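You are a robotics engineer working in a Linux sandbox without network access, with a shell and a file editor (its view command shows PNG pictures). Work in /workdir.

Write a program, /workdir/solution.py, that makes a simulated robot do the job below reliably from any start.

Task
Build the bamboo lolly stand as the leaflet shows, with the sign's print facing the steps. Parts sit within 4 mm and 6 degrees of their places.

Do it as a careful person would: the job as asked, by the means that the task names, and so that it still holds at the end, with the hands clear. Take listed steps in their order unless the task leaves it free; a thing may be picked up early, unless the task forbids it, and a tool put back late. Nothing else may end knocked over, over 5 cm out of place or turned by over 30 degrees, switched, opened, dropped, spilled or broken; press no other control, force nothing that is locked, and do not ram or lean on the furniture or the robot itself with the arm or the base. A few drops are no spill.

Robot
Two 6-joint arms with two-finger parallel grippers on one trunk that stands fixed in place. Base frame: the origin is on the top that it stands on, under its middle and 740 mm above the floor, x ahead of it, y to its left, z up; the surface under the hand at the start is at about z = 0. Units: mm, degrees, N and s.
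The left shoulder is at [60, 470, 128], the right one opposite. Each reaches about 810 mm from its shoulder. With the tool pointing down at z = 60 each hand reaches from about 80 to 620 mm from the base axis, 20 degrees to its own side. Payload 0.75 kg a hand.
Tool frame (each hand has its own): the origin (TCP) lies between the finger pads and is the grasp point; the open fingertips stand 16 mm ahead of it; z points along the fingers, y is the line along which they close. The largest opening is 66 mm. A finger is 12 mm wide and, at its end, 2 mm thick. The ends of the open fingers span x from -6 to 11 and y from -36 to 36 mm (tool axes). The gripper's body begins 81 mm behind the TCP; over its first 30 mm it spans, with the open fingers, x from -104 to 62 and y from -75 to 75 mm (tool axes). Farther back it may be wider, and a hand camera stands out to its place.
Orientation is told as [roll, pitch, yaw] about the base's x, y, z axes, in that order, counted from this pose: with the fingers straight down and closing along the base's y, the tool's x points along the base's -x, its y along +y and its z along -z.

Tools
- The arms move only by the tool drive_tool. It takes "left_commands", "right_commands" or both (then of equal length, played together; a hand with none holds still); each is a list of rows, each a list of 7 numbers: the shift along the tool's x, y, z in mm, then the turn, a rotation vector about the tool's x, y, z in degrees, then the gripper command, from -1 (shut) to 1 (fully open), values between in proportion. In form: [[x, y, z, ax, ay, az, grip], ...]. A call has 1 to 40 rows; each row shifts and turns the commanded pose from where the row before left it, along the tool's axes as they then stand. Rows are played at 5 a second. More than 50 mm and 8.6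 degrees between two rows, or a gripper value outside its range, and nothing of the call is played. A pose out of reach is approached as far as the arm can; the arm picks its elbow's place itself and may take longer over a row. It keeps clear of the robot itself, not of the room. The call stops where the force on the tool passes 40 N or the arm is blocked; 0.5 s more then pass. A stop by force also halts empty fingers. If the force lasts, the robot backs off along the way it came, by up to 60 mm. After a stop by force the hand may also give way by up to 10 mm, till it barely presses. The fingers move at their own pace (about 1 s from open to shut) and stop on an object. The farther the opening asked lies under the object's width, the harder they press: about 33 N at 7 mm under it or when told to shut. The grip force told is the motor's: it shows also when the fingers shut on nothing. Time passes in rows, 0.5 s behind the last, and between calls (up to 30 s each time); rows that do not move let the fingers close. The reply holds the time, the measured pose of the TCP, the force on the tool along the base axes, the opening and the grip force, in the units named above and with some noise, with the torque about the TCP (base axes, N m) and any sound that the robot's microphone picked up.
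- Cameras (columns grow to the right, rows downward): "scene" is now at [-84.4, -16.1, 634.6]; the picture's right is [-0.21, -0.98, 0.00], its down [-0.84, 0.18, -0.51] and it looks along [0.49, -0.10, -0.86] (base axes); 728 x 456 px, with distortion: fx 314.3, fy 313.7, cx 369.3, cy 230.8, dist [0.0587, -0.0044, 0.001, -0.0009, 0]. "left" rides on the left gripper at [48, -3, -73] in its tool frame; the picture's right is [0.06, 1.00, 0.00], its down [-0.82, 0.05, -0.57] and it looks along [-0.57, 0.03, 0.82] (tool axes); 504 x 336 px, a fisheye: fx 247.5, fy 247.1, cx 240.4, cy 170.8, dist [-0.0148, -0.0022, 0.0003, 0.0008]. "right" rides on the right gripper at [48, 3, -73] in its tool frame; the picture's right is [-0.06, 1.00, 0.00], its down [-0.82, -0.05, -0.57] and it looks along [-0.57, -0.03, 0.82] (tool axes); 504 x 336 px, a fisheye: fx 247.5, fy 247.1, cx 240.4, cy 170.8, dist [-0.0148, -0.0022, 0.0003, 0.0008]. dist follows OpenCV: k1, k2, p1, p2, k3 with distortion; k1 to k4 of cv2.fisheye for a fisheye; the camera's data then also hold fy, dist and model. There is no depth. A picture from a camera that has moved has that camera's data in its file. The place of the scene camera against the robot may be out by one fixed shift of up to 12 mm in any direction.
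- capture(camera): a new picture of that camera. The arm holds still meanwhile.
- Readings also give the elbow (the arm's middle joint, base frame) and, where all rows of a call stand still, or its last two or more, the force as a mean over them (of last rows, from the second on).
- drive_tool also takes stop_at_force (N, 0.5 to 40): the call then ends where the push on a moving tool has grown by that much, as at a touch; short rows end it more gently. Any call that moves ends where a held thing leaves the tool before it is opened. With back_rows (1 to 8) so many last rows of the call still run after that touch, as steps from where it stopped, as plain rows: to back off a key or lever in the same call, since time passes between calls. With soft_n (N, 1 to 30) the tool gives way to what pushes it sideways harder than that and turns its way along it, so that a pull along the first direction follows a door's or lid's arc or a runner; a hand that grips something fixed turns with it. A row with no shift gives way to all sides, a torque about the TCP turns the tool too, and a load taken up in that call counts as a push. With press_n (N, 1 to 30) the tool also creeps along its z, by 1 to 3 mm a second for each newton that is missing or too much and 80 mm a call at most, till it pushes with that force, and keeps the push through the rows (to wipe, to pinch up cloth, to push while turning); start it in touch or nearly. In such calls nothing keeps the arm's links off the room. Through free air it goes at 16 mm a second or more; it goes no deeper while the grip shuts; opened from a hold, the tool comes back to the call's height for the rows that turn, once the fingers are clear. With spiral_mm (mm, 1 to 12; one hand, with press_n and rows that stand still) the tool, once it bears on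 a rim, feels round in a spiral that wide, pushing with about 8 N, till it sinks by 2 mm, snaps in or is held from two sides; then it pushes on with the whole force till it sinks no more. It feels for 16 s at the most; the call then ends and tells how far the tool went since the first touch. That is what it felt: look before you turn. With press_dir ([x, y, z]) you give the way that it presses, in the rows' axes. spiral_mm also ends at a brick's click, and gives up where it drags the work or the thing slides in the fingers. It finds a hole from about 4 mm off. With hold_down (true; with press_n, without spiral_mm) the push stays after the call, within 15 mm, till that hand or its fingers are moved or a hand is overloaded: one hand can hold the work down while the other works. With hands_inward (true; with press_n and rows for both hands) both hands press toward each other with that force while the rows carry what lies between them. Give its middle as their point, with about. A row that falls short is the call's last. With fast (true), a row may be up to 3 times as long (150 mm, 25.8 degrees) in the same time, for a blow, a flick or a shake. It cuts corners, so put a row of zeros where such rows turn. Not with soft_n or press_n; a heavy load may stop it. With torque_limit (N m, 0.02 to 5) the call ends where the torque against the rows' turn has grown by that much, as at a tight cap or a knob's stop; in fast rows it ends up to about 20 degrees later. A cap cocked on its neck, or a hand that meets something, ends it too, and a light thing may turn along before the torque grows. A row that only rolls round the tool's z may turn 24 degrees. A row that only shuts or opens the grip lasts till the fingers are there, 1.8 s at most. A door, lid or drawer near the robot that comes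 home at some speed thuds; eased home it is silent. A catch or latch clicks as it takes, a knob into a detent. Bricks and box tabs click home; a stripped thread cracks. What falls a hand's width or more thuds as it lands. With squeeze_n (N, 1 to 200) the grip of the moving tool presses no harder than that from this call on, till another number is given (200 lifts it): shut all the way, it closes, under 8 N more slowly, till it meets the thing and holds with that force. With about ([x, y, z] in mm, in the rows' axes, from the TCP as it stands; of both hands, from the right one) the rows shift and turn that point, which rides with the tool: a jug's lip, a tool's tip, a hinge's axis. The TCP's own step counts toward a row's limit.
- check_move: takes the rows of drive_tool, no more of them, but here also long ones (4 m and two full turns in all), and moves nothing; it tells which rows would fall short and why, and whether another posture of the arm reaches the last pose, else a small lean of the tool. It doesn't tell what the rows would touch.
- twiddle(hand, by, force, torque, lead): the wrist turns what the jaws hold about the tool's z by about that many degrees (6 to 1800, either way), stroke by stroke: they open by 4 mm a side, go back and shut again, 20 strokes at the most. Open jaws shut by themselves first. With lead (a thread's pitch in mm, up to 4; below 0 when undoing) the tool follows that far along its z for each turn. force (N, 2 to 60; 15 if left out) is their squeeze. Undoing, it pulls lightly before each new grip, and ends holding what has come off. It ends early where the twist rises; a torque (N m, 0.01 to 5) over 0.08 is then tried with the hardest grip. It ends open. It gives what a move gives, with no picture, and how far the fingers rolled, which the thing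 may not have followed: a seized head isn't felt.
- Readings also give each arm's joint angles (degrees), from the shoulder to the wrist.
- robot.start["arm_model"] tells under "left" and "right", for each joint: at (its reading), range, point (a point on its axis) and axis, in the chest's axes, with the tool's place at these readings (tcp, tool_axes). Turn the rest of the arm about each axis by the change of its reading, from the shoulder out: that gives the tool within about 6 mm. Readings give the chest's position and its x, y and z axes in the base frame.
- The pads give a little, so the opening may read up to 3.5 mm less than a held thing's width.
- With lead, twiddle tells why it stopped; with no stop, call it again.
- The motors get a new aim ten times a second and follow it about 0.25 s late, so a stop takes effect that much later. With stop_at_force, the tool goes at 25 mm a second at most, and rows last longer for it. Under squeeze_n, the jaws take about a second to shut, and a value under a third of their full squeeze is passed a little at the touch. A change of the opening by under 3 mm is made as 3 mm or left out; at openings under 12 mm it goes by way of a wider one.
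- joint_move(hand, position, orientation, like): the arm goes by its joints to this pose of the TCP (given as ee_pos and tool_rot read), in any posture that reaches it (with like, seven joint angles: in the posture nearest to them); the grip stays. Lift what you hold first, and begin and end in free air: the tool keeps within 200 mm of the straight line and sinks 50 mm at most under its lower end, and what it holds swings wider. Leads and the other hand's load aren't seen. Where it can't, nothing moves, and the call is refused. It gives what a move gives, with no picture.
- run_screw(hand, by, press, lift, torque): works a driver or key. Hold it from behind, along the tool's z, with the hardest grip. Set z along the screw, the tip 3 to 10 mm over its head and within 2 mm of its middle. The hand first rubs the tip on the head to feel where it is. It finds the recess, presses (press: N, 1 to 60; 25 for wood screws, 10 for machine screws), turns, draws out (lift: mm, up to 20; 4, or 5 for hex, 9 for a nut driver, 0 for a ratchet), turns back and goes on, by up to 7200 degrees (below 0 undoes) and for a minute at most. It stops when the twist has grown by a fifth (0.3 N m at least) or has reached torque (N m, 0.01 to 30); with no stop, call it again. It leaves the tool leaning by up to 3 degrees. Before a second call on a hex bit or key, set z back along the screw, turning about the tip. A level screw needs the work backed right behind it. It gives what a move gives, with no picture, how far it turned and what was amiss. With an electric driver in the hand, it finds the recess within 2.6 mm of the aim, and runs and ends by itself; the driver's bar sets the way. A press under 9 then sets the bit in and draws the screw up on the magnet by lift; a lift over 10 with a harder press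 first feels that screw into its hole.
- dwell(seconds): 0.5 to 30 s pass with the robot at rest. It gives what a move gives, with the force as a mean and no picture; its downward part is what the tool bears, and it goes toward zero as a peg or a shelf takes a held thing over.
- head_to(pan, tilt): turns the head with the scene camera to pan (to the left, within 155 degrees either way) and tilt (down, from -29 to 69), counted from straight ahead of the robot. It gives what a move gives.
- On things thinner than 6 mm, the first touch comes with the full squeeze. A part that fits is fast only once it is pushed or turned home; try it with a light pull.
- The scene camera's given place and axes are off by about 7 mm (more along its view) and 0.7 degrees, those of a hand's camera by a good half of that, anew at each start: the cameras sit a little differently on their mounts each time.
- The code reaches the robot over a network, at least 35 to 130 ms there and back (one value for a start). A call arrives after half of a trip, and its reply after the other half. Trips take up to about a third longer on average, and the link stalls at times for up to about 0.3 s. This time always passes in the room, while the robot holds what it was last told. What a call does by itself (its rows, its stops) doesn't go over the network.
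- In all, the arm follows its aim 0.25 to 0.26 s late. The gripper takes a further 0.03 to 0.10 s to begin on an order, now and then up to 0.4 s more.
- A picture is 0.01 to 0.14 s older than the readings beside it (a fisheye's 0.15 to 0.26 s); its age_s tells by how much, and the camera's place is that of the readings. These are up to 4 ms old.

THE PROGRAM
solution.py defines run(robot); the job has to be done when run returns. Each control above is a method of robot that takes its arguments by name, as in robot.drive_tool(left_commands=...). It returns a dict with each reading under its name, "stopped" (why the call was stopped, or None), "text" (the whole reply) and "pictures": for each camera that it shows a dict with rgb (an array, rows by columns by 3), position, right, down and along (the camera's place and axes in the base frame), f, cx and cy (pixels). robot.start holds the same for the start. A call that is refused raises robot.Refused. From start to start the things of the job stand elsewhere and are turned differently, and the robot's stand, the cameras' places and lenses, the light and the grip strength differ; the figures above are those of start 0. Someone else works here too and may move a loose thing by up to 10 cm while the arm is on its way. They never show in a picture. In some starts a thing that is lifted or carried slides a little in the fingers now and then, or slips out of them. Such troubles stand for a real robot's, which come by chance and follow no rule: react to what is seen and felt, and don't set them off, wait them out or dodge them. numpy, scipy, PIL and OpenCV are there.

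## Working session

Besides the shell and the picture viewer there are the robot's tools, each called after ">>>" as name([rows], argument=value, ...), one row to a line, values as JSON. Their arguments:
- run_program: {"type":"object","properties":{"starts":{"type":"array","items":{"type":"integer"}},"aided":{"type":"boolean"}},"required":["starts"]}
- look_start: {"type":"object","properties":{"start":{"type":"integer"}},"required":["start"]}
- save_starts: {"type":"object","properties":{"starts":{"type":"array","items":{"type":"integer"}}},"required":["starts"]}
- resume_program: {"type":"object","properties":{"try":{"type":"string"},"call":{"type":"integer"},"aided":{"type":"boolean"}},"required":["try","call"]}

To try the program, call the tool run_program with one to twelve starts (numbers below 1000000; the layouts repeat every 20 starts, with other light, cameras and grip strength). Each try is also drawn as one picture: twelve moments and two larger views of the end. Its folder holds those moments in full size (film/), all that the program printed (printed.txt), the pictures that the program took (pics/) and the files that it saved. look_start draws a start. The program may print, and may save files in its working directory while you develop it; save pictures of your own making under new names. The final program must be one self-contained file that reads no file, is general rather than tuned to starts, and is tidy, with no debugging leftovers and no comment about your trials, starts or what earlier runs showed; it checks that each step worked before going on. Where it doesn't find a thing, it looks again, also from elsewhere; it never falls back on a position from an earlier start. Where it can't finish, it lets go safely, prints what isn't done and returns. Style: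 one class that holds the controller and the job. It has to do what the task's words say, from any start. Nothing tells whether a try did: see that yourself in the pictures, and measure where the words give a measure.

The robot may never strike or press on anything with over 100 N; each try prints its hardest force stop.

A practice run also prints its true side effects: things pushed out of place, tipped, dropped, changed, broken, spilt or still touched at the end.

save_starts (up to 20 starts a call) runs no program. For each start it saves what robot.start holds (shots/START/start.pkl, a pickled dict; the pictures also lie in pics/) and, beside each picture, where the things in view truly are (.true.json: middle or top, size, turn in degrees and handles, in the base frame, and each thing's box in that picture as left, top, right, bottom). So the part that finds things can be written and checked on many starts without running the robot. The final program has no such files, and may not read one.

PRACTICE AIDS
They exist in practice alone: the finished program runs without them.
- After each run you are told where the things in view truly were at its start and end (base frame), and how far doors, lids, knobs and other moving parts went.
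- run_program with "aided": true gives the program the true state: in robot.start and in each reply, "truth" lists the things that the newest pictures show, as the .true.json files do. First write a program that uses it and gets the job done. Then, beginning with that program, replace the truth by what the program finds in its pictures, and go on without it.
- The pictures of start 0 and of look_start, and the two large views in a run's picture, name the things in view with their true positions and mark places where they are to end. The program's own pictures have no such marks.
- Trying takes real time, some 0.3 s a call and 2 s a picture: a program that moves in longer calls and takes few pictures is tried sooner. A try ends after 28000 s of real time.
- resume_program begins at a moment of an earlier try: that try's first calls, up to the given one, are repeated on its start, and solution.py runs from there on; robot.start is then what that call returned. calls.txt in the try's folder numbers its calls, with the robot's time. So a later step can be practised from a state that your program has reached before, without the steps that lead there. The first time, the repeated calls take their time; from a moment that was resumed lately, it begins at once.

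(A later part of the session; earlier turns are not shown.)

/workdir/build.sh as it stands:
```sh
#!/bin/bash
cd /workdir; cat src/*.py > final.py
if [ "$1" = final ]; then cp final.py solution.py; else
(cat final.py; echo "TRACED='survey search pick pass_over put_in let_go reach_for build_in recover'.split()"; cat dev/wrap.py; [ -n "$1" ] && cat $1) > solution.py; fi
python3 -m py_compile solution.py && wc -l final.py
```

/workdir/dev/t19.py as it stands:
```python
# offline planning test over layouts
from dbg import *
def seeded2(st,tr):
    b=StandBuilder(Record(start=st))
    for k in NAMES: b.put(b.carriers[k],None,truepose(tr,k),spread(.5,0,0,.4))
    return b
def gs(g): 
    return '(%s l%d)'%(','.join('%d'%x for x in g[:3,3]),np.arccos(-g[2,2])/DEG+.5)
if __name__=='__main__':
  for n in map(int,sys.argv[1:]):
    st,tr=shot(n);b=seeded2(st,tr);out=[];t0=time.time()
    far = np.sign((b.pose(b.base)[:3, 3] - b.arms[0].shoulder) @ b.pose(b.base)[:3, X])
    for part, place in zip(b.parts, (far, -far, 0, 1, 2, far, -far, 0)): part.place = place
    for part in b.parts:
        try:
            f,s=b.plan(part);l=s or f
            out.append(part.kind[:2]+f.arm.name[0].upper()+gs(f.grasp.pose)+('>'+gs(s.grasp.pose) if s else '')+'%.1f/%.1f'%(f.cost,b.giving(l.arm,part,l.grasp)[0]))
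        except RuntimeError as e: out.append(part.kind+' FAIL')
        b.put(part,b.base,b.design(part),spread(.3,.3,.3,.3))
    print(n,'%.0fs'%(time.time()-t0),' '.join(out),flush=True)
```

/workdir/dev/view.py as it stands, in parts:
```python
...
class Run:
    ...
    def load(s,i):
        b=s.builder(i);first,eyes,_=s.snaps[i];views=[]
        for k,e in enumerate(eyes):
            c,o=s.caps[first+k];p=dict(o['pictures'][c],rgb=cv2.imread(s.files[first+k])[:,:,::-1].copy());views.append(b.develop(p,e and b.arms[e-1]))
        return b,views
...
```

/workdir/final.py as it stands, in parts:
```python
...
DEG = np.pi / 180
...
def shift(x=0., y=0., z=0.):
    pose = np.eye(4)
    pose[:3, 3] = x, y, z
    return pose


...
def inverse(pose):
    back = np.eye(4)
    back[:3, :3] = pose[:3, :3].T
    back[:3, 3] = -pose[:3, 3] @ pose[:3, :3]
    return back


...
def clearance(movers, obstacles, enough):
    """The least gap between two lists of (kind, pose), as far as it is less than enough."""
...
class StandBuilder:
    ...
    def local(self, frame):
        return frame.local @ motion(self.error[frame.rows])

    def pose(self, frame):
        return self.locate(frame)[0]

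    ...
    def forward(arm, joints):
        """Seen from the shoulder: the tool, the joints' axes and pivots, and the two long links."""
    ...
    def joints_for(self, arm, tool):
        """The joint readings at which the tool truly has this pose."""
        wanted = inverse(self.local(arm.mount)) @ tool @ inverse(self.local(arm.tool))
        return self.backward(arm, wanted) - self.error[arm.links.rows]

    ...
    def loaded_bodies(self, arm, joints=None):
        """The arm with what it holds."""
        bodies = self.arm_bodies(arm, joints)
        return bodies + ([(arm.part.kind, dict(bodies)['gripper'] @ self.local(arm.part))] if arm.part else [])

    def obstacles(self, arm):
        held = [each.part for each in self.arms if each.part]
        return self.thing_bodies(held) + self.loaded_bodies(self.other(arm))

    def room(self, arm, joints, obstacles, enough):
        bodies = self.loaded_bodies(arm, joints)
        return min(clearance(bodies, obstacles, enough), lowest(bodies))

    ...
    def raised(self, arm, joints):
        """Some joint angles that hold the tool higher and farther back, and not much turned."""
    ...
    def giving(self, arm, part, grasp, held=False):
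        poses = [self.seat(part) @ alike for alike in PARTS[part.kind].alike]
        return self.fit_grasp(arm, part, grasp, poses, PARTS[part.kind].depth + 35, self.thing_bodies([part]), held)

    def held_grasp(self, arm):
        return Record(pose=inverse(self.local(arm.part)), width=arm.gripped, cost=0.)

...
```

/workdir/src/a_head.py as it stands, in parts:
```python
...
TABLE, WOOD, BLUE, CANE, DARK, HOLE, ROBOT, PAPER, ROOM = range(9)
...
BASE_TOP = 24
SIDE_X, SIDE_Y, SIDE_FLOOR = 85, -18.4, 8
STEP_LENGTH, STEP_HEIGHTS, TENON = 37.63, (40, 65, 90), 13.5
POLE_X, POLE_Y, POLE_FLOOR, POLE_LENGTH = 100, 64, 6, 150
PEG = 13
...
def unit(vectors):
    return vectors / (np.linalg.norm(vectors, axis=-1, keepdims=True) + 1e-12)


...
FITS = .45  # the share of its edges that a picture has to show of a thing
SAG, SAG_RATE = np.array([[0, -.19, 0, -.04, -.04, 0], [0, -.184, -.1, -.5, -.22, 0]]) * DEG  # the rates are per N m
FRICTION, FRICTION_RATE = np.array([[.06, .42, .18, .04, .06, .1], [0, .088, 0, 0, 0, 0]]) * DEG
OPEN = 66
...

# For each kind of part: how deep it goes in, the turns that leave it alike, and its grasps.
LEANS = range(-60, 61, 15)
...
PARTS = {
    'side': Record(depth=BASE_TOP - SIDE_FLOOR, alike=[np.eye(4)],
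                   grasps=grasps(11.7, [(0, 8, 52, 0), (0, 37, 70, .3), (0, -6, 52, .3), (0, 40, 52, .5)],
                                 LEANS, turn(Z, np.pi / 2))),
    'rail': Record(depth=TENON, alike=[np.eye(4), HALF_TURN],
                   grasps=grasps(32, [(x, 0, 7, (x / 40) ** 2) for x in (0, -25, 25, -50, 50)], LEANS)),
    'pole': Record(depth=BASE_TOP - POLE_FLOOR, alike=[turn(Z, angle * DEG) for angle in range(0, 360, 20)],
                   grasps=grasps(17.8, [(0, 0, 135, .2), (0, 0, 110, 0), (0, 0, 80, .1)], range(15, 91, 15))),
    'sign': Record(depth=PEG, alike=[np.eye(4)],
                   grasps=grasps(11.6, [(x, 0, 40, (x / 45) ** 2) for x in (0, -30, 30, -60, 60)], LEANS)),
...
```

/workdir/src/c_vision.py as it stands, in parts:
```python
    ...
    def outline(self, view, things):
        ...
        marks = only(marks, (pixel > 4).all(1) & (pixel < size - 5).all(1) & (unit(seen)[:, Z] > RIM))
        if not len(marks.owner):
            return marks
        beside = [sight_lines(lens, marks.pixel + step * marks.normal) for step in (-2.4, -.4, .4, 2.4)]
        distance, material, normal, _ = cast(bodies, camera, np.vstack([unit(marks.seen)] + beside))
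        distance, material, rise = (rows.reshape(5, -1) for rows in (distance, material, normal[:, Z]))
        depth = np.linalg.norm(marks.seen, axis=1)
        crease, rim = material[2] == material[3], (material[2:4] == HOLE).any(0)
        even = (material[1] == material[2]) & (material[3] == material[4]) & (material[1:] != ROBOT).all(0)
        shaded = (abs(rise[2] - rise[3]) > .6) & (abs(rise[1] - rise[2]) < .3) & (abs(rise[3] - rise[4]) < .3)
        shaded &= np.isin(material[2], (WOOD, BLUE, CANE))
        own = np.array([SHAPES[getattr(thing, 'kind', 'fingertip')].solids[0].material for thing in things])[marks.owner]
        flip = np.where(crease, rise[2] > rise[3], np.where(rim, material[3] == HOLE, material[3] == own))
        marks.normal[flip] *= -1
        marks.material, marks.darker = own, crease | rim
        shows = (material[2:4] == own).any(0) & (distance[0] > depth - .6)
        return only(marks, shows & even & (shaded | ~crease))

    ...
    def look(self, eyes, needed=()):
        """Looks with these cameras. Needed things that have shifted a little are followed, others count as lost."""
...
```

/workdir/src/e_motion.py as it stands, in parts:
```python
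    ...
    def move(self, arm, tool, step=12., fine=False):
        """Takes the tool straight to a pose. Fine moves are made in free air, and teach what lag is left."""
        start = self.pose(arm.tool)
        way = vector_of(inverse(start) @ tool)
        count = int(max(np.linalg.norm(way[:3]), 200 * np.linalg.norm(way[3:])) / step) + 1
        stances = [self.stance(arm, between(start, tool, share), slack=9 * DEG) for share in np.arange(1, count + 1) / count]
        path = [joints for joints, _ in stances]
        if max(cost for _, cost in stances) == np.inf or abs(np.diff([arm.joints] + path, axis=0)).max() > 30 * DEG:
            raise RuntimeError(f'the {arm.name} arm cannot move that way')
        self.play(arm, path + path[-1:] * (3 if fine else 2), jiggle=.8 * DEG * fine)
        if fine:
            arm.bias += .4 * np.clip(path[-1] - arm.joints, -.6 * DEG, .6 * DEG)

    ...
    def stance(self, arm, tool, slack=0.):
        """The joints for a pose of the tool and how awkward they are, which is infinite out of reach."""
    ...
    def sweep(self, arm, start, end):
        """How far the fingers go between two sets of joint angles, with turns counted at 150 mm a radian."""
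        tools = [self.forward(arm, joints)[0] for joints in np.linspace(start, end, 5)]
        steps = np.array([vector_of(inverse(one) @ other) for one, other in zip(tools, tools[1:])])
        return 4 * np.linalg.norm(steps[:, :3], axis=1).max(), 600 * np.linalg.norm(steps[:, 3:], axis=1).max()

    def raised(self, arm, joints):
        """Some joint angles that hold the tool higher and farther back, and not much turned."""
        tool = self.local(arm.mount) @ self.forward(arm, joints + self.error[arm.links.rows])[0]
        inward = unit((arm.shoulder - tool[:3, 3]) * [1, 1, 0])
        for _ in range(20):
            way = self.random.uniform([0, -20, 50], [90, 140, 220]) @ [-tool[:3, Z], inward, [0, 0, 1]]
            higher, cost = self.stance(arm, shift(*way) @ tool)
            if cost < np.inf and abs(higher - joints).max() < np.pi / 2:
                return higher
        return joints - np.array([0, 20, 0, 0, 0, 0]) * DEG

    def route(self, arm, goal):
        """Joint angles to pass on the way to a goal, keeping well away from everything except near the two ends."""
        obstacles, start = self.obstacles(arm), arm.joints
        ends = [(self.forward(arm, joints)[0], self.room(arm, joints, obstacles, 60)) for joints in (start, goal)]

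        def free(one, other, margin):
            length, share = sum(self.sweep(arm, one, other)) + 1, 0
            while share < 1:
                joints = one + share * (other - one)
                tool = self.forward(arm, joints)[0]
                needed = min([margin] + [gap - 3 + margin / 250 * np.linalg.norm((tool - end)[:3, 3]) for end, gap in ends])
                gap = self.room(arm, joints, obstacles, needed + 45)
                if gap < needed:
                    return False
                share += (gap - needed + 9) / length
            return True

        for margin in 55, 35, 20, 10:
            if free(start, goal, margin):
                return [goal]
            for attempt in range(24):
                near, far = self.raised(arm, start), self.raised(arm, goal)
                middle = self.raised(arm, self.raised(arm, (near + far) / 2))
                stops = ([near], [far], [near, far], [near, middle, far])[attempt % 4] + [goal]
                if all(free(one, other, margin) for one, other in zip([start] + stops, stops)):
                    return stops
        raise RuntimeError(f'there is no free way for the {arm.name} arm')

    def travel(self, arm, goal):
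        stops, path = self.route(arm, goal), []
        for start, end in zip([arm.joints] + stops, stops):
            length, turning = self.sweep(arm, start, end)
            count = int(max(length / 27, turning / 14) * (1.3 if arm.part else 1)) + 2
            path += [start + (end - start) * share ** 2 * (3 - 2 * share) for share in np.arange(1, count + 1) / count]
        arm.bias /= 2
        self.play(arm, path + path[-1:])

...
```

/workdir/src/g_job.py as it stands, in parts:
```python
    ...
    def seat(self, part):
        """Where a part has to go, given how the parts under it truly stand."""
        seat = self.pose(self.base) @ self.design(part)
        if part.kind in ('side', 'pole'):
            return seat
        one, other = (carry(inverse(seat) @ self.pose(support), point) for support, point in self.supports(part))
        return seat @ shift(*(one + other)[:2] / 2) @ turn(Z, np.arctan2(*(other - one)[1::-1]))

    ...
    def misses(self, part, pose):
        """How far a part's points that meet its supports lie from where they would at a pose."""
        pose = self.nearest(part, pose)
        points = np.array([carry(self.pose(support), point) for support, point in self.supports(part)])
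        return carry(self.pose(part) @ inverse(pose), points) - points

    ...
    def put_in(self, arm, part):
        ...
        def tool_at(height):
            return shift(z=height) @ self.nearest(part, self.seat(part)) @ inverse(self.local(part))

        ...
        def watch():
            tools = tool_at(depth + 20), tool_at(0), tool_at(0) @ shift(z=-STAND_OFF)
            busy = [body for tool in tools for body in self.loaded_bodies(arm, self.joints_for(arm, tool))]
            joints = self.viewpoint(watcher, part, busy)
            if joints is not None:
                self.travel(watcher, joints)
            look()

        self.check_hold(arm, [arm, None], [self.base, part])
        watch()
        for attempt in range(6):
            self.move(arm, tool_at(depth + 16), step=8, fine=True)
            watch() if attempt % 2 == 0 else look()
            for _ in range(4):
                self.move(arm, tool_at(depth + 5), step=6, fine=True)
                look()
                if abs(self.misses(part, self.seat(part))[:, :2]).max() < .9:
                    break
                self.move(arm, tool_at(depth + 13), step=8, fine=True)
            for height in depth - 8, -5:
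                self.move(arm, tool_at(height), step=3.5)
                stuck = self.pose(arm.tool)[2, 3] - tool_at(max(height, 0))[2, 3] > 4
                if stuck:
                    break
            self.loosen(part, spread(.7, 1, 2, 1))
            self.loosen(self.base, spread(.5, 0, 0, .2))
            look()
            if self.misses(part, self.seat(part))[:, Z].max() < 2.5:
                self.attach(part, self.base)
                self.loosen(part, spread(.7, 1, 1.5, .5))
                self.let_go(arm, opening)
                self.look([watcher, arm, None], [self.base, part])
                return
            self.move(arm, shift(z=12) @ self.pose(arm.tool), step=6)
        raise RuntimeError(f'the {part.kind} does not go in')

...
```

View /workdir/dev/m1.png

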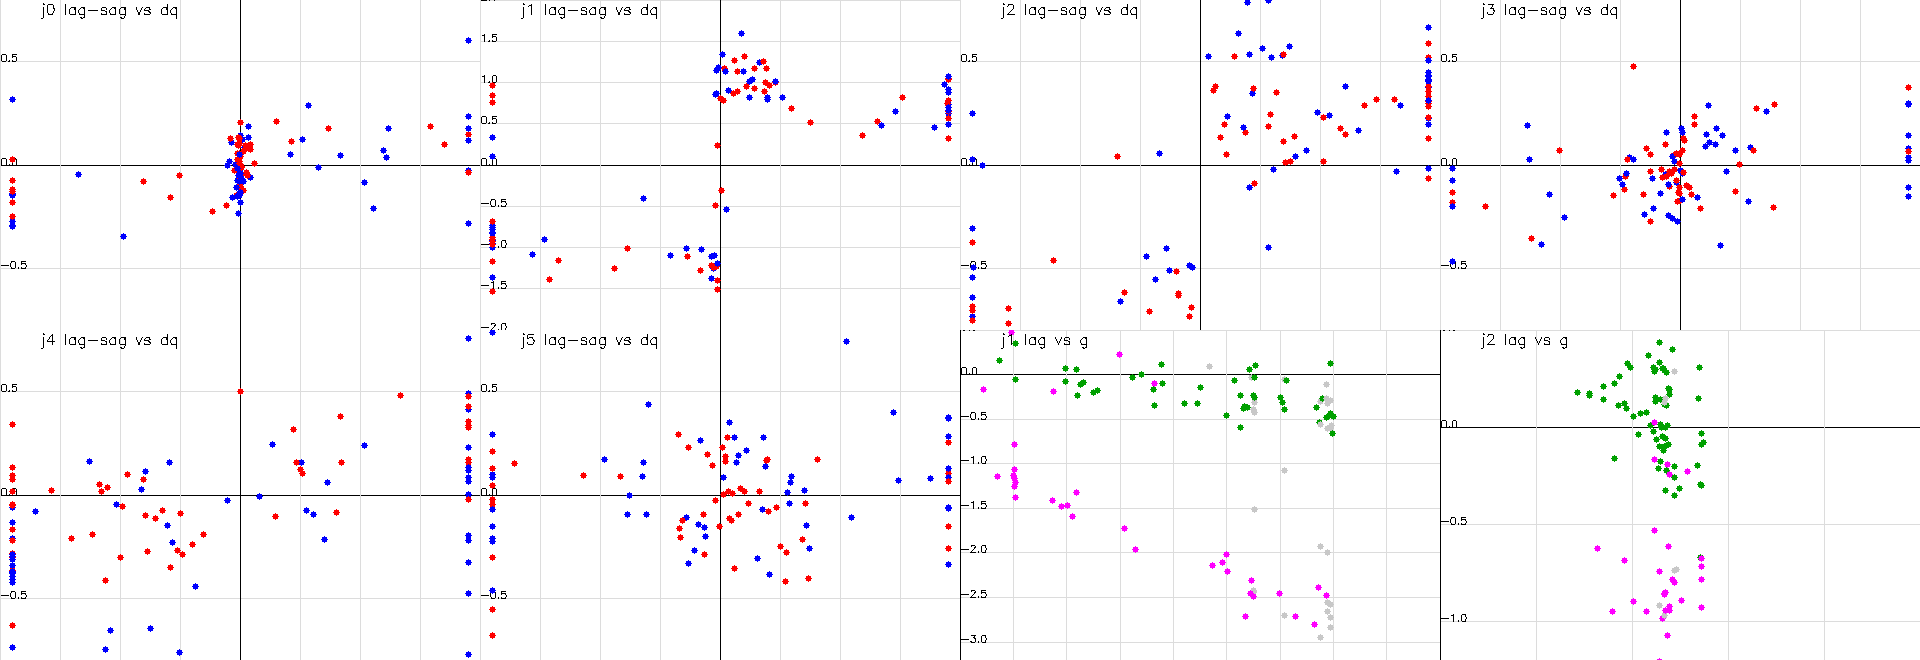

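```bash
cd /workdir/dev; cat > t20.py <<'E'
from view import *
R=Run('012');b,v=R.load(78);arm=b.arms[0];part=arm.part
c,chosen,op=b.giving(arm,part,b.held_grasp(arm),True);goal=b.joints_for(arm,shift(z=53)@chosen@inverse(b.local(part)))
ob=b.obstacles(arm);print(c,arm.joints/DEG,goal/DEG,b.room(arm,arm.joints,ob,60),b.room(arm,goal,ob,60))
for k in range(8):
    n,f=b.raised(arm,arm.joints),b.raised(arm,goal)
    print((n/DEG).round(),(f/DEG).round(),[int(b.room(arm,q,ob,99)) for a,c in((arm.joints,n),(n,f),(f,goal)) for q in np.linspace(a,c,8)])
for q in (arm.joints,goal):
  print([(k,o,int(g)) for k,T in b.loaded_bodies(arm,q) for o,U in ob for g in [clearance([(k,T)],[(o,U)],40)] if g<40])
E
python3 t20.py
```

```text
0.13253252890170147 [-17.53 -15.26 121.71  -1.49  60.29  10.44] [-81.76  27.89  63.1   -1.31  75.25  10.38] 30.440930638075443 12.395817713563092
[-15. -43. 114.  -2.  96.  11.] [-81.   2.  64.  -1. 100.  10.] [30, 53, 76, 98, 99, 99, 99, 84, 84, 99, 99, 99, 99, 99, 99, 79, 79, 77, 72, 62, 35, 11, 1, 12]
[-17. -13.  77.  -1. 103.   9.] [-81.   0.  67.  -1.  99.  10.] [30, 61, 92, 99, 99, 99, 99, 99, 99, 99, 99, 99, 99, 99, 99, 78, 78, 76, 73, 60, 34, 10, 0, 12]
[-16. -27.  90.  -2. 104.  10.] [-81.  21.  39.  -1. 106.  10.] [30, 61, 92, 99, 99, 99, 99, 99, 99, 99, 99, 99, 99, 92, 76, 63, 63, 62, 61, 50, 25, 6, 9, 12]
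[-17. -36. 103.  -1.  99.  10.] [-81.  21.  45.  -1. 101.  10.] [30, 56, 83, 99, 99, 99, 99, 99, 99, 99, 99, 99, 99, 98, 79, 63, 63, 62, 58, 36, 18, 6, 9, 12]
[-17. -24.  98.  -1.  93.  10.] [-81.   1.  91.  -1.  75.  11.] [30, 53, 76, 99, 99, 99, 99, 99, 99, 99, 99, 99, 99, 78, 49, 36, 36, 29, 14, 0, -5, -4, 1, 12]
[-17. -19.  91.  -1.  96.  10.] [-82.  21.  55.  -1.  90.  10.] [30, 55, 81, 99, 99, 99, 99, 99, 99, 99, 99, 99, 99, 84, 63, 43, 43, 30, 17, 8, 4, 9, 9, 12]
[-16. -16.  73.  -2. 110.   9.] [-81.   4.  76.  -1.  86.  10.] [30, 66, 99, 99, 99, 99, 99, 99, 99, 99, 99, 99, 99, 99, 82, 64, 64, 51, 34, 18, 6, -5, 3, 12]
[-17. -21.  92.  -1.  96.  10.] [-81.  21.  43.  -1. 103.  10.] [30, 55, 81, 99, 99, 99, 99, 99, 99, 99, 99, 99, 99, 87, 75, 64, 64, 62, 62, 42, 19, 6, 9, 12]
[('pole', 'pole board', 30)]
[('fingertip', 'rail', 37), ('fingertip', 'rail', 38), ('pole', 'base', 34), ('pole', 'side', 13), ('pole', 'rail', 12)]
```

```bash
cd /workdir; cat > dev/ed.py <<'E'
def edit(f,*pairs):
    p='/workdir/src/'+f if '/' not in f else f;s=open(p).read()
    for a,b in zip(pairs[::2],pairs[1::2]):
        if isinstance(a,tuple):
            i=s.index(a[0]);j=s.index(a[1],i+1) if a[1] else len(s);s=s[:i]+b+s[j:]
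        else:
            assert s.count(a)==1,(f,s.count(a),a);s=s.replace(a,b)
    open(p,'w').write(s)
E
cd dev; python3 - <<'E'
from ed import edit
edit('a_head.py','POLE_X, POLE_Y, POLE_FLOOR, POLE_LENGTH = 100, 64, 6, 150','POLE_X, POLE_Y, POLE_FLOOR, POLE_LENGTH = 100, 64, 8, 150',
'[[0, -.19, 0, -.04, -.04, 0], [0, -.184, -.1, -.5, -.22, 0]]','[[0, -.3, 0, -.04, -.04, 0], [0, -.213, -.17, -.5, -.22, 0]]',
'[[.06, .42, .18, .04, .06, .1], [0, .088, 0, 0, 0, 0]]','[[.08, .5, .05, .06, .1, .1], [0, .117, .15, 0, 0, 0]]',
"'side': Record(depth=BASE_TOP - SIDE_FLOOR,","'side': Record(depth=BASE_TOP - SIDE_FLOOR, leeway=1.2,",
"'rail': Record(depth=TENON,","'rail': Record(depth=TENON, leeway=1.5,",
"'pole': Record(depth=BASE_TOP - POLE_FLOOR,","'pole': Record(depth=BASE_TOP - POLE_FLOOR, leeway=1.2,",
"'sign': Record(depth=PEG,","'sign': Record(depth=PEG, leeway=1,",
"how deep it goes in, the turns","how deep it goes in, how far off it may be before that, the turns")
edit('e_motion.py',('    def raised(','    def travel('),'''    def raised(self, arm, joints):
        """Some joint angles that hold the tool higher, perhaps farther back, and not much turned."""
        tool = self.local(arm.mount) @ self.forward(arm, joints + self.error[arm.links.rows])[0]
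        directions = np.array([-tool[:3, Z], unit((arm.shoulder - tool[:3, 3]) * [1, 1, 0]), [0, 0, 1]])
        for _ in range(20):
            way = (self.random.random(3) ** [4, 3, 1] * [90, 140, 150] + [0, 0, 40]) @ directions
            way[:2] += self.random.normal(size=2) * 60 * self.random.random() ** 3
            higher, cost = self.stance(arm, shift(*way) @ tool, slack=5 * DEG)
            if cost < np.inf and abs(higher - joints).max() < np.pi / 2:
                return higher
        return joints - np.array([0, 12, 0, 0, 0, 0]) * DEG

    def route(self, arm, goal):
        """Joint angles to pass on the way to a goal, keeping well away from everything except over the two ends."""
        obstacles, start = self.obstacles(arm), arm.joints
        ends = [(self.forward(arm, joints)[0], self.room(arm, joints, obstacles, 60)) for joints in (start, goal)]

        def free(one, other):
            length, share = sum(self.sweep(arm, one, other)) + 1, 0
            while share < 1:
                joints = one + share * (other - one)
                tool = self.forward(arm, joints)[0]
                needed = min([margin] + [gap - 3 + margin / 120 * np.linalg.norm((tool - end)[:3, 3] * [1, 1, .06])
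                                         for end, gap in ends])
                gap = self.room(arm, joints, obstacles, needed + 45)
                if gap < needed:
                    return False
                share += (gap - needed + 9) / length
            return True

        for margin in 55, 35, 20, 10:
            if free(start, goal):
                return [goal]
            trees = [[start]], [[goal]]
            for attempt in range(70):
                growing, opposite = trees[attempt % 2], trees[1 - attempt % 2]
                chain = growing[int(len(growing) * self.random.random() ** 2)]
                via = self.raised(arm, chain[-1])
                if len(chain) < 4 and free(chain[-1], via):
                    growing.append(chain + [via])
                    for other in sorted(opposite, key=len)[:5]:
                        if free(via, other[-1]):
                            return (growing[-1] + other[::-1])[::1 - 2 * (attempt % 2)][1:]
        raise RuntimeError(f'there is no free way for the {arm.name} arm')

''',"jiggle=.8 * DEG * fine)","jiggle=1.4 * DEG * fine)")
edit('c_vision.py',"""        even = (material[1] == material[2]) & (material[3] == material[4]) & (material[1:] != ROBOT).all(0)
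        shaded = (abs(rise[2] - rise[3]) > .6) & (abs(rise[1] - rise[2]) < .3) & (abs(rise[3] - rise[4]) < .3)
        shaded &= np.isin(material[2], (WOOD, BLUE, CANE))
""","""        even = (material[[1, 4]] == material[2:4]) & ((abs(rise[[1, 4]] - rise[2:4]) < .5) | (material[2:4] == DARK))
        even = even.all(0) & (material[1:] != ROBOT).all(0)
        shaded = (abs(rise[2] - rise[3]) > .6) & np.isin(material[2], (WOOD, BLUE, CANE))
""")
edit('g_job.py',("        for attempt in range(6):","            for height in depth - 8"),'''        for attempt in range(6):
            self.move(arm, tool_at(depth + 18), step=8, fine=True)
            watch() if attempt % 2 == 0 else look()
            for height in 9, 6, 3.5:
                self.move(arm, tool_at(depth + height), step=6, fine=True)
                look()
                if abs(self.misses(part, self.seat(part))[:, :2]).max() < PARTS[part.kind].leeway:
                    break
''',"            self.move(arm, shift(z=12) @ self.pose(arm.tool), step=6)\n","            self.move(arm, shift(z=depth + 28 - self.misses(part, self.seat(part))[:, Z].min()) @ self.pose(arm.tool), step=6)\n")
E
python3 t20.py | tail -1; cat >> t20.py <<'E'
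t=time.time();print([(q/DEG).round() for q in b.route(arm,goal)],time.time()-t)
E
python3 t20.py | tail -1;python3 view.py 012 77.0 5.1 33.0 20.0 60.2 71.2; cd ..; ./build.sh
```

```text
[('pole', 'base', 36), ('pole', 'side', 13), ('pole', 'rail', 12)]
[array([-18., -19.,  91.,  -1.,  94.,   9.]), array([-17., -12.,  65.,  -2., 114.,   9.]), array([-17., -24.,  65.,  -2., 114.,   9.]), array([-82.,  32.,  45.,  -1.,  89.,   9.]), array([-82.,  28.,  63.,  -1.,  76.,  10.])] 0.25270771980285645
77.0 b:-- pb:98 rb:-- s:-- s:-- r:-- r:-- r:-- p:-- p:54 s:-- F:1.0
5.1 b:98 pb:98 rb:24 s:91 s:94 r:98 r:92 r:82 p:-- p:-- s:93
33.0 b:70 pb:94 rb:84 s:71 s:-- r:91 r:88 r:76 p:-- p:-- s:-- F:1.0
20.0 b:95 pb:97 rb:-- s:98 s:87 r:70 r:68 r:-- p:98 p:-- s:-- F:1.0
60.2 b:91 pb:98 rb:66 s:-- s:-- r:99 r:34 r:88 p:99 p:83 s:--
71.2 b:88 pb:98 rb:42 s:-- s:-- r:96 r:33 r:90 p:93 p:-- s:88
1342 final.py
```

>>> run_program(starts=[0,4,7,12], aided=true)

```text
start 0: the program ran to its end; ended at 705 s after 454 calls; force stops 0; side effects: none; picture: runs/013_start0/film.png
truly, at the start (base frame, mm): lolly stand base middle [321.0, -57.0, 12.0], turned 93.0 degrees; stepped side middle [307.0, 331.0, 57.0], turned -90.0 degrees; bamboo pole middle [414.0, 330.0, 80.0], turned -90.0 degrees; stepped side middle [306.0, 231.0, 57.0], turned -90.0 degrees; bamboo pole middle [413.0, 230.0, 80.0], turned -90.0 degrees; slotted rail middle [273.0, -396.0, 23.0], turned -79.0 degrees; slotted rail middle [334.0, -384.0, 23.0], turned -79.0 degrees; slotted rail middle [394.0, -372.0, 23.0], turned -79.0 degrees; price sign middle [452.0, -360.0, 48.0], turned -79.0 degrees; pole board middle [341.0, 280.0, 8.0], turned -90.0 degrees; lolly stand leaflet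 middle [616.0, -10.0, 133.0], turned -90.0 degrees; rail board middle [359.0, -379.0, 12.0], turned -79.0 degrees
truly, at the end (base frame, mm): lolly stand base middle [321.0, -57.0, 12.0], turned 93.0 degrees; stepped side middle [336.0, 30.0, 60.0], turned 93.0 degrees; bamboo pole middle [252.0, 40.0, 83.0], turned -91.0 degrees; stepped side middle [345.0, -140.0, 60.0], turned 93.0 degrees; bamboo pole middle [263.0, -160.0, 83.0], turned 149.0 degrees; slotted rail middle [378.0, -54.0, 53.0], turned -87.0 degrees; slotted rail middle [341.0, -55.0, 78.0], turned -87.0 degrees; slotted rail middle [303.0, -57.0, 103.0], turned -87.0 degrees; price sign middle [258.0, -59.0, 182.0], turned 93.0 degrees; rail board middle [359.0, -379.0, 12.0], turned -79.0 degrees; pole board middle [341.0, 281.0, 8.0], turned -90.0 degrees
side True
side True
rail True
rail True
rail True
pole True
pole True
sign True
calls 454 shots 215 clock 705 real 1219 cpu 75

start 4: the program ran to its end; ended at 421 s after 273 calls; force stops 0; side effects: show side1 is still touched; show rail0 is still touched; picture: runs/013_start4/film.png
truly, at the start (base frame, mm): lolly stand base middle [336.0, 81.0, 12.0], turned 17.0 degrees; stepped side middle [315.0, 429.0, 57.0], turned -93.0 degrees; bamboo pole middle [422.0, 423.0, 80.0], turned -93.0 degrees; stepped side middle [309.0, 329.0, 57.0], turned -93.0 degrees; bamboo pole middle [416.0, 323.0, 80.0], turned -93.0 degrees; slotted rail middle [276.0, -234.0, 23.0], turned -99.0 degrees; slotted rail middle [337.0, -244.0, 23.0], turned -99.0 degrees; slotted rail middle [399.0, -253.0, 23.0], turned -99.0 degrees; price sign middle [457.0, -262.0, 48.0], turned -99.0 degrees; rail board middle [363.0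, -248.0, 12.0], turned -99.0 degrees; pole board middle [347.0, 377.0, 8.0], turned -93.0 degrees; lolly stand leaflet middle [627.0, 70.0, 133.0], turned -90.0 degrees
truly, at the end (base frame, mm): lolly stand base middle [338.0, 84.0, 12.0], turned 19.0 degrees; stepped side middle [271.0, 506.0, 22.0], turned 97.0 degrees; bamboo pole middle [422.0, 423.0, 80.0], turned -93.0 degrees; stepped side middle [422.0, 94.0, 60.0], turned 19.0 degrees; bamboo pole middle [416.0, 323.0, 80.0], turned -93.0 degrees; slotted rail middle [448.0, 59.0, 89.0], turned -82.0 degrees; slotted rail middle [337.0, -244.0, 23.0], turned -99.0 degrees; slotted rail middle [399.0, -253.0, 23.0], turned -99.0 degrees; price sign middle [457.0, -262.0, 48.0], turned -99.0 degrees; lolly stand leaflet middle [627.0, 70.0, 133.0], turned -90.0 degrees; pole board middle [347.0, 377.0, 8.0], turned -93.0 degrees; rail board middle [363.0, -248.0, 12.0], turned -99.0 degrees
side True
side False
  try: return getattr(StandBuilder, name)(s, *a, **k)
                ~~~~~~~~~~~~~~~~~~~~~~~~~~~^^^^^^^^^^^^
  File "solution.py", line 1327, in build_in
    return self.put_in(first.arm, part)
           ~~~~~~~~~~~^^^^^^^^^^^^^^^^^
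  File "solution.py", line 1413, in f
    try: return getattr(StandBuilder, name)(s, *a, **k)
                ~~~~~~~~~~~~~~~~~~~~~~~~~~~^^^^^^^^^^^^
  File "solution.py", line 1298, in put_in
    self.move(arm, tool_at(depth + height), step=6, fine=True)
    ~~~~~~~~~^^^^^^^^^^^^^^^^^^^^^^^^^^^^^^^^^^^^^^^^^^^^^^^^^
  File "solution.py", line 1397, in move
    start = s.pose(arm.tool); super().move(arm, tool, *a, **k); now = s.pose(arm.tool)
                              ~~~~~~~~~~~~^^^^^^^^^^^^^^^^^^^^
  File "solution.py", line 907, in move
    raise RuntimeError(f'the {arm.name} arm cannot move that way')
RuntimeError: the left arm cannot move that way

calls 273 shots 124 clock 420 real 771 cpu 45

start 7: the program ran to its end; ended at 341 s after 228 calls; force stops 0; side effects: none; picture: runs/013_start7/film.png
truly, at the start (base frame, mm): lolly stand base middle [322.0, -91.0, 12.0], turned 176.0 degrees; stepped side middle [299.0, 291.0, 57.0], turned -84.0 degrees; bamboo pole middle [405.0, 302.0, 80.0], turned -84.0 degrees; stepped side middle [309.0, 192.0, 57.0], turned -84.0 degrees; bamboo pole middle [416.0, 203.0, 80.0], turned -84.0 degrees; slotted rail middle [274.0, -354.0, 23.0], turned -92.0 degrees; slotted rail middle [336.0, -356.0, 23.0], turned -92.0 degrees; slotted rail middle [398.0, -358.0, 23.0], turned -92.0 degrees; price sign middle [457.0, -360.0, 48.0], turned -92.0 degrees; rail board middle [362.0, -357.0, 12.0], turned -92.0 degrees; lolly stand leaflet middle [607.0, 30.0, 133.0], turned -87.0 degrees; pole board middle [339.0, 245.0, 8.0], turned -84.0 degrees
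truly, at the end (base frame, mm): lolly stand base middle [322.0, -91.0, 12.0], turned 176.0 degrees; stepped side middle [239.0, -66.0, 60.0], turned 176.0 degrees; bamboo pole middle [405.0, 303.0, 80.0], turned -84.0 degrees; stepped side middle [409.0, -79.0, 60.0], turned 176.0 degrees; bamboo pole middle [416.0, 203.0, 80.0], turned -84.0 degrees; slotted rail middle [326.0, -35.0, 53.0], turned 176.0 degrees; slotted rail middle [324.0, -72.0, 78.0], turned 176.0 degrees; slotted rail middle [399.0, -359.0, 23.0], turned -92.0 degrees; price sign middle [457.0, -360.0, 48.0], turned -92.0 degrees; rail board middle [362.0, -357.0, 12.0], turned -92.0 degrees; pole board middle [339.0, 245.0, 8.0], turned -84.0 degrees
side True
side True
rail True
rail True
y", line 1247, in pick
    self.move(arm, shift(z=45) @ self.pose(arm.tool), step=6)
    ~~~~~~~~~^^^^^^^^^^^^^^^^^^^^^^^^^^^^^^^^^^^^^^^^^^^^^^^^
  File "solution.py", line 1397, in move
    start = s.pose(arm.tool); super().move(arm, tool, *a, **k); now = s.pose(arm.tool)
                              ~~~~~~~~~~~~^^^^^^^^^^^^^^^^^^^^
  File "solution.py", line 908, in move
    self.play(arm, path + path[-1:] * (3 if fine else 2), jiggle=1.4 * DEG * fine)
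    ~~~~~~~~~^^^^^^^^^^^^^^^^^^^^^^^^^^^^^^^^^^^^^^^^^^^^^^^^^^^^^^^^^^^^^^^^^^^^^
  File "solution.py", line 897, in play
    self.drive(arm, aims)
    ~~~~~~~~~~^^^^^^^^^^^
  File "solution.py", line 888, in drive
    raise RuntimeError(f'the {arm.name} arm was stopped: {reply["stopped"]}')
RuntimeError: the right arm was stopped: stopped in row 6 (right hand): the held thing left the tool; the commanded pose is now the measured one

calls 228 shots 106 clock 340 real 613 cpu 44

start 12: the program ran to its end; ended at 765 s after 493 calls; force stops 0; side effects: none; picture: runs/013_start12/film.png
truly, at the start (base frame, mm): lolly stand base middle [320.0, 58.0, 12.0], turned 18.0 degrees; stepped side middle [309.0, 387.0, 57.0], turned -89.0 degrees; bamboo pole middle [416.0, 389.0, 80.0], turned -89.0 degrees; stepped side middle [310.0, 287.0, 57.0], turned -89.0 degrees; bamboo pole middle [417.0, 289.0, 80.0], turned -89.0 degrees; slotted rail middle [270.0, -259.0, 23.0], turned -87.0 degrees; slotted rail middle [332.0, -257.0, 23.0], turned -87.0 degrees; slotted rail middle [394.0, -254.0, 23.0], turned -87.0 degrees; price sign middle [453.0, -251.0, 48.0], turned -87.0 degrees; rail board middle [358.0, -255.0, 12.0], turned -87.0 degrees; pole board middle [345.0, 338.0, 8.0], turned -89.0 degrees; lolly stand leaflet middle [627.0, 65.0, 133.0], turned -90.0 degrees
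truly, at the end (base frame, mm): lolly stand base middle [320.0, 58.0, 12.0], turned 18.0 degrees; stepped side middle [245.0, 13.0, 60.0], turned 18.0 degrees; bamboo pole middle [204.0, 87.0, 83.0], turned -138.0 degrees; stepped side middle [406.0, 67.0, 60.0], turned 18.0 degrees; bamboo pole middle [395.0, 150.0, 83.0], turned -102.0 degrees; slotted rail middle [337.0, 5.0, 53.0], turned 19.0 degrees; slotted rail middle [326.0, 40.0, 78.0], turned 19.0 degrees; slotted rail middle [314.0, 77.0, 103.0], turned -162.0 degrees; price sign middle [299.0, 118.0, 182.0], turned 18.0 degrees; pole board middle [344.0, 338.0, 8.0], turned -89.0 degrees; rail board middle [372.0, -256.0, 12.0], turned -87.0 degrees
side True
side True
rail True
rail True
rail True
pole True
pole True
sign True
calls 493 shots 233 clock 765 real 1296 cpu 85
```

View /workdir/runs/013_start4/film.png

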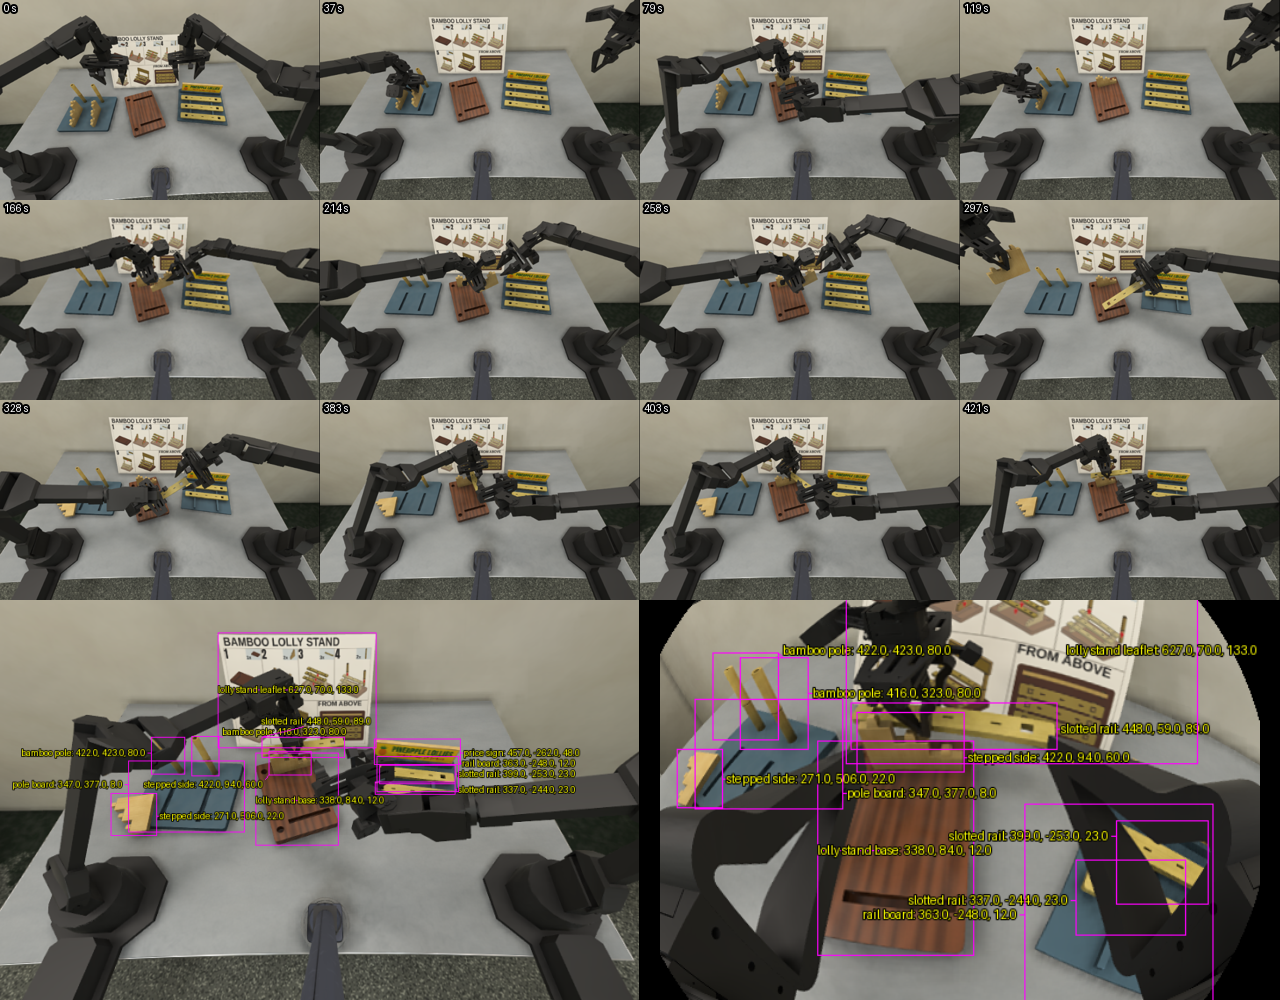

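```bash
cd /workdir
cat > dev/lg.sh <<'E'
#!/bin/bash
# lg.sh RUN from to [grep -v pattern]
awk -v a=$2 -v b=$3 '$1>=a && $1<=b' /workdir/runs/$1*/log.txt | grep -v -E "${4:-route|reach_for|let_go|build_in}" | sed -E 's/  +/ /g; s/\[ /[/g; s/ \]/]/g; s/^ ?([0-9]+) [0-9]+/\1/' | cut -c1-${W:-185}
E
chmod +x dev/lg.sh; dev/lg.sh 013_start4 60 300 'route|reach_for|let_go|build_in|move|truth' | head -70; echo; dev/lg.sh 013_start7 212 300 truth
```

```text
60 11.0R[ba:98 si0:72] 11.1L[ba:98 si0:70] 11.2S[ba:99] si0[0.3 0.4 -0.3 0.6 -0.1 -0.1] miss [0.6 0.2 -0.6 0.8 0.2 -0.2] sd0.67
61 grip l 36 36.0
66 12.0R[ba:98 si0:73] 12.1L[ba:97 si0:72] 12.2S[ba:99 si0:70]
66 plan si1 left (0,-6,52 l15-) 0.4 (0,40,52 l60+)32.5
66 pick si1
73 13.0L[poB:99 si1:95] 13.1S[poB:98 si1:85]
77 14.0L[poB:96 si1:95] 14.1S[poB:97 si1:99]
80 15.0L[si1:83]
81 grip l 0 11.4
85 16.0L[] 16.1S[]
85 plan si1 left (0,-6,50 l15-) 0.0 (0,40,52 l60+)32.5
85 pass_over left si1
90 17.0L[si1:88] 17.1S[si1:78]
95 18.0R[si1:97] 18.1S[si1:78]
99 19.0R[raB:30 si1:96] 19.1S[si1:61] si1[-0.5 -0.1 0. 0. -0. 0.] si1[-0.5 -0.1 0. 0. -0. 0.]
102 20.0R[si1:98]
103 grip r 0 11.1
104 grip l 36 35.4
109 21.0L[si1:86 ra4:58] 21.1R[si1:97] 21.2S[si1:76]
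109 plan si1 right (0,39,52 l60+) 0.0 (0,-6,52 l15-)30.7
109 pass_over right si1
114 22.0R[si1:93 ra3:57] 22.1S[si1:90]
118 23.0L[raB:46 si1:92] 23.1S[si1:78]
122 24.0L[raB:55 si1:90] 24.1S[si1:89]
125 25.0L[si1:82]
126 grip l 0 11.4
127 grip r 36 36.0
132 26.0R[raB:55 si1:95] 26.1L[si1:81] 26.2S[si1:80]
132 plan si1 left (0,-6,49 l15-) 0.0 (0,40,52 l60+)32.5
132 pass_over left si1
137 27.0L[si1:87] 27.1S[si1:74] si1[-0.6 0.1 -0.1 0.1 0.5 0.3]
141 28.0R[si1:98] 28.1S[si1:73]
145 29.0R[raB:46 si1:98] 29.1S[si1:66]
148 30.0R[raB:57 si1:98]
149 grip r 0 11.1
150 grip l 36 35.4
155 31.0L[raB:58 si1:92] 31.1R[si1:98 ra4:57] 31.2S[si1:59]
155 plan si1 right (0,40,51 l60+) 0.0 (0,-6,52 l15-)30.7
155 pass_over right si1
160 32.0R[si1:93] 32.1S[si1:76]
164 33.0L[raB:51 si1:95] 33.1S[si1:64]
168 34.0L[si1:88] 34.1S[si1:74]
171 35.0L[si1:94]
172 grip l 0 11.4
173 grip r 36 36.0
178 36.0R[si1:99] 36.1L[si1:87] 36.2S[si1:53] si1[0.1 0.6 -0.3 -0.2 -0.2 -0.1]
178 plan ra2 right (-50,0,7 l45+) 5.0 (25,0,7 l0+)2.6
178 pick ra2
183 37.0R[raB:81 ra2:98] 37.1S[raB:83 ra2:99]
187 38.0R[raB:88 ra2:98] 38.1S[raB:88 ra2:99]
190 39.0R[ra2:98]
191 grip r 0 31.2
195 40.0R[] 40.1S[]
195 plan ra2 right (50,0,6 l45+) 0.0 (-25,0,7 l0+)1.5
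195 pass_over right ra2
199 41.0R[ra2:53] 41.1S[ra2:89] ra2[-0.3 -0.4 -4.3 -1.6 -5.7 0.2]
204 42.0L[si1:7 ra2:93] 42.1S[] ra2[-0.5 0.6 -1.1 1.7 -0.9 -0.4] ra2[-0.5 0.6 -1.1 1.7 -0.9 -0.4]
208 43.0L[si1:0 ra2:98] 43.1S[] ra2[0.8 0. -0.5 -1. -0.7 -0.1] ra2[0.8 0. -0.5 -1. -0.7 -0.1]
211 44.0L[si1:0 ra2:98]
212 grip l 0 30.0
213 grip r 56 56.1
218 45.0R[ra2:80] 45.1L[si1:0 ra2:94] 45.2S[ra2:55] ra2[0.7 0.1 0.2 1.1 -0.3 -0.1]
218 plan ra2 left (-26,0,6 l1-) 0.0 None
218 put_in left ra2
225 46.0L[ba:99 si1:8 ra2:80] 46.1S[ba:90 ra2:99] miss [-43.3 -14.3 49.9 -43.3 -14.6 49.7] sd1.04
230 47.0R[ba:63 si1:4 ra2:88] 47.1L[ba:99 si1:9 ra2:79] 47.2S[ba:96 ra2:98] miss [-43.1 -14.5 47.4 -43.4 -13.8 47.2] sd0.44
237 48.0R[ba:98 ra2:92] 48.1L[ba:99 si1:7 ra2:88] 48.2S[ba:92] miss [-21.2 -6.6 30.4 -20.9 -6.8 30.6] sd0.42
242 49.0R[ba:99 si0:14 ra2:94] 49.1L[ba:88 si1:7 ra2:89] 49.2S[ba:91 si0:39] miss [-13.5 -4.4 25.1 -13.3 -5.7 24.7] sd0.41
247 50.0R[ba:30 si0:17 ra2:97] 50.1L[ba:99 si0:3 si1:6 ra2:69] 50.2S[ba:27 si0:43] miss [-6.7 -1.6 24.6 -4.6 -5.9 24.6] sd0.50
252 51.0R[ba:32 si0:31 ra2:93] 51.1L[ba:99 si1:7 ra2:77] 51.2S[ba:32 si0:49] miss [-5.9 -2.1 24.9 -1.9 -7.2 24.9] sd0.50

214 42.0L[ba:93 ra3:95] 42.1R[ba:96 ra3:98] 42.2S[ba:92 raB:43 ra3:98]
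214 build_in ra4
214 plan ra4 right (25,0,7 l0+) 2.8 None
214 pick ra4
214 route l 2 [-23. -24. 96. -1. 114. 8.]
215 reach_for right ra4
215 route r 3 [16. 4. 115. -3. 59. -76.]
219 43.0R[raB:55 ra4:98] 43.1S[raB:36 ra4:98]
220 move r [-1.9 -1.1 -31.8] err [-0. -0.1 -0.3] [1. 0.4 -0.]
223 44.0R[raB:69 ra4:98] 44.1S[raB:38 ra4:97]
224 move r [-0.8 -0.8 -23.3] err [0.1 -0.1 0.3] [0.3 0.3 1.2]
226 45.0R[ba:18 ra4:98]
227 grip r 0 30.9
228 !! drive_tool stopped in row 6 (right hand): the held thing left the tool; the commanded pose is now the measured one []
228 XX RuntimeError the right arm was stopped: stopped in row 6 (right hand): the held thing left the tool; the commanded pose is now the measured one
```

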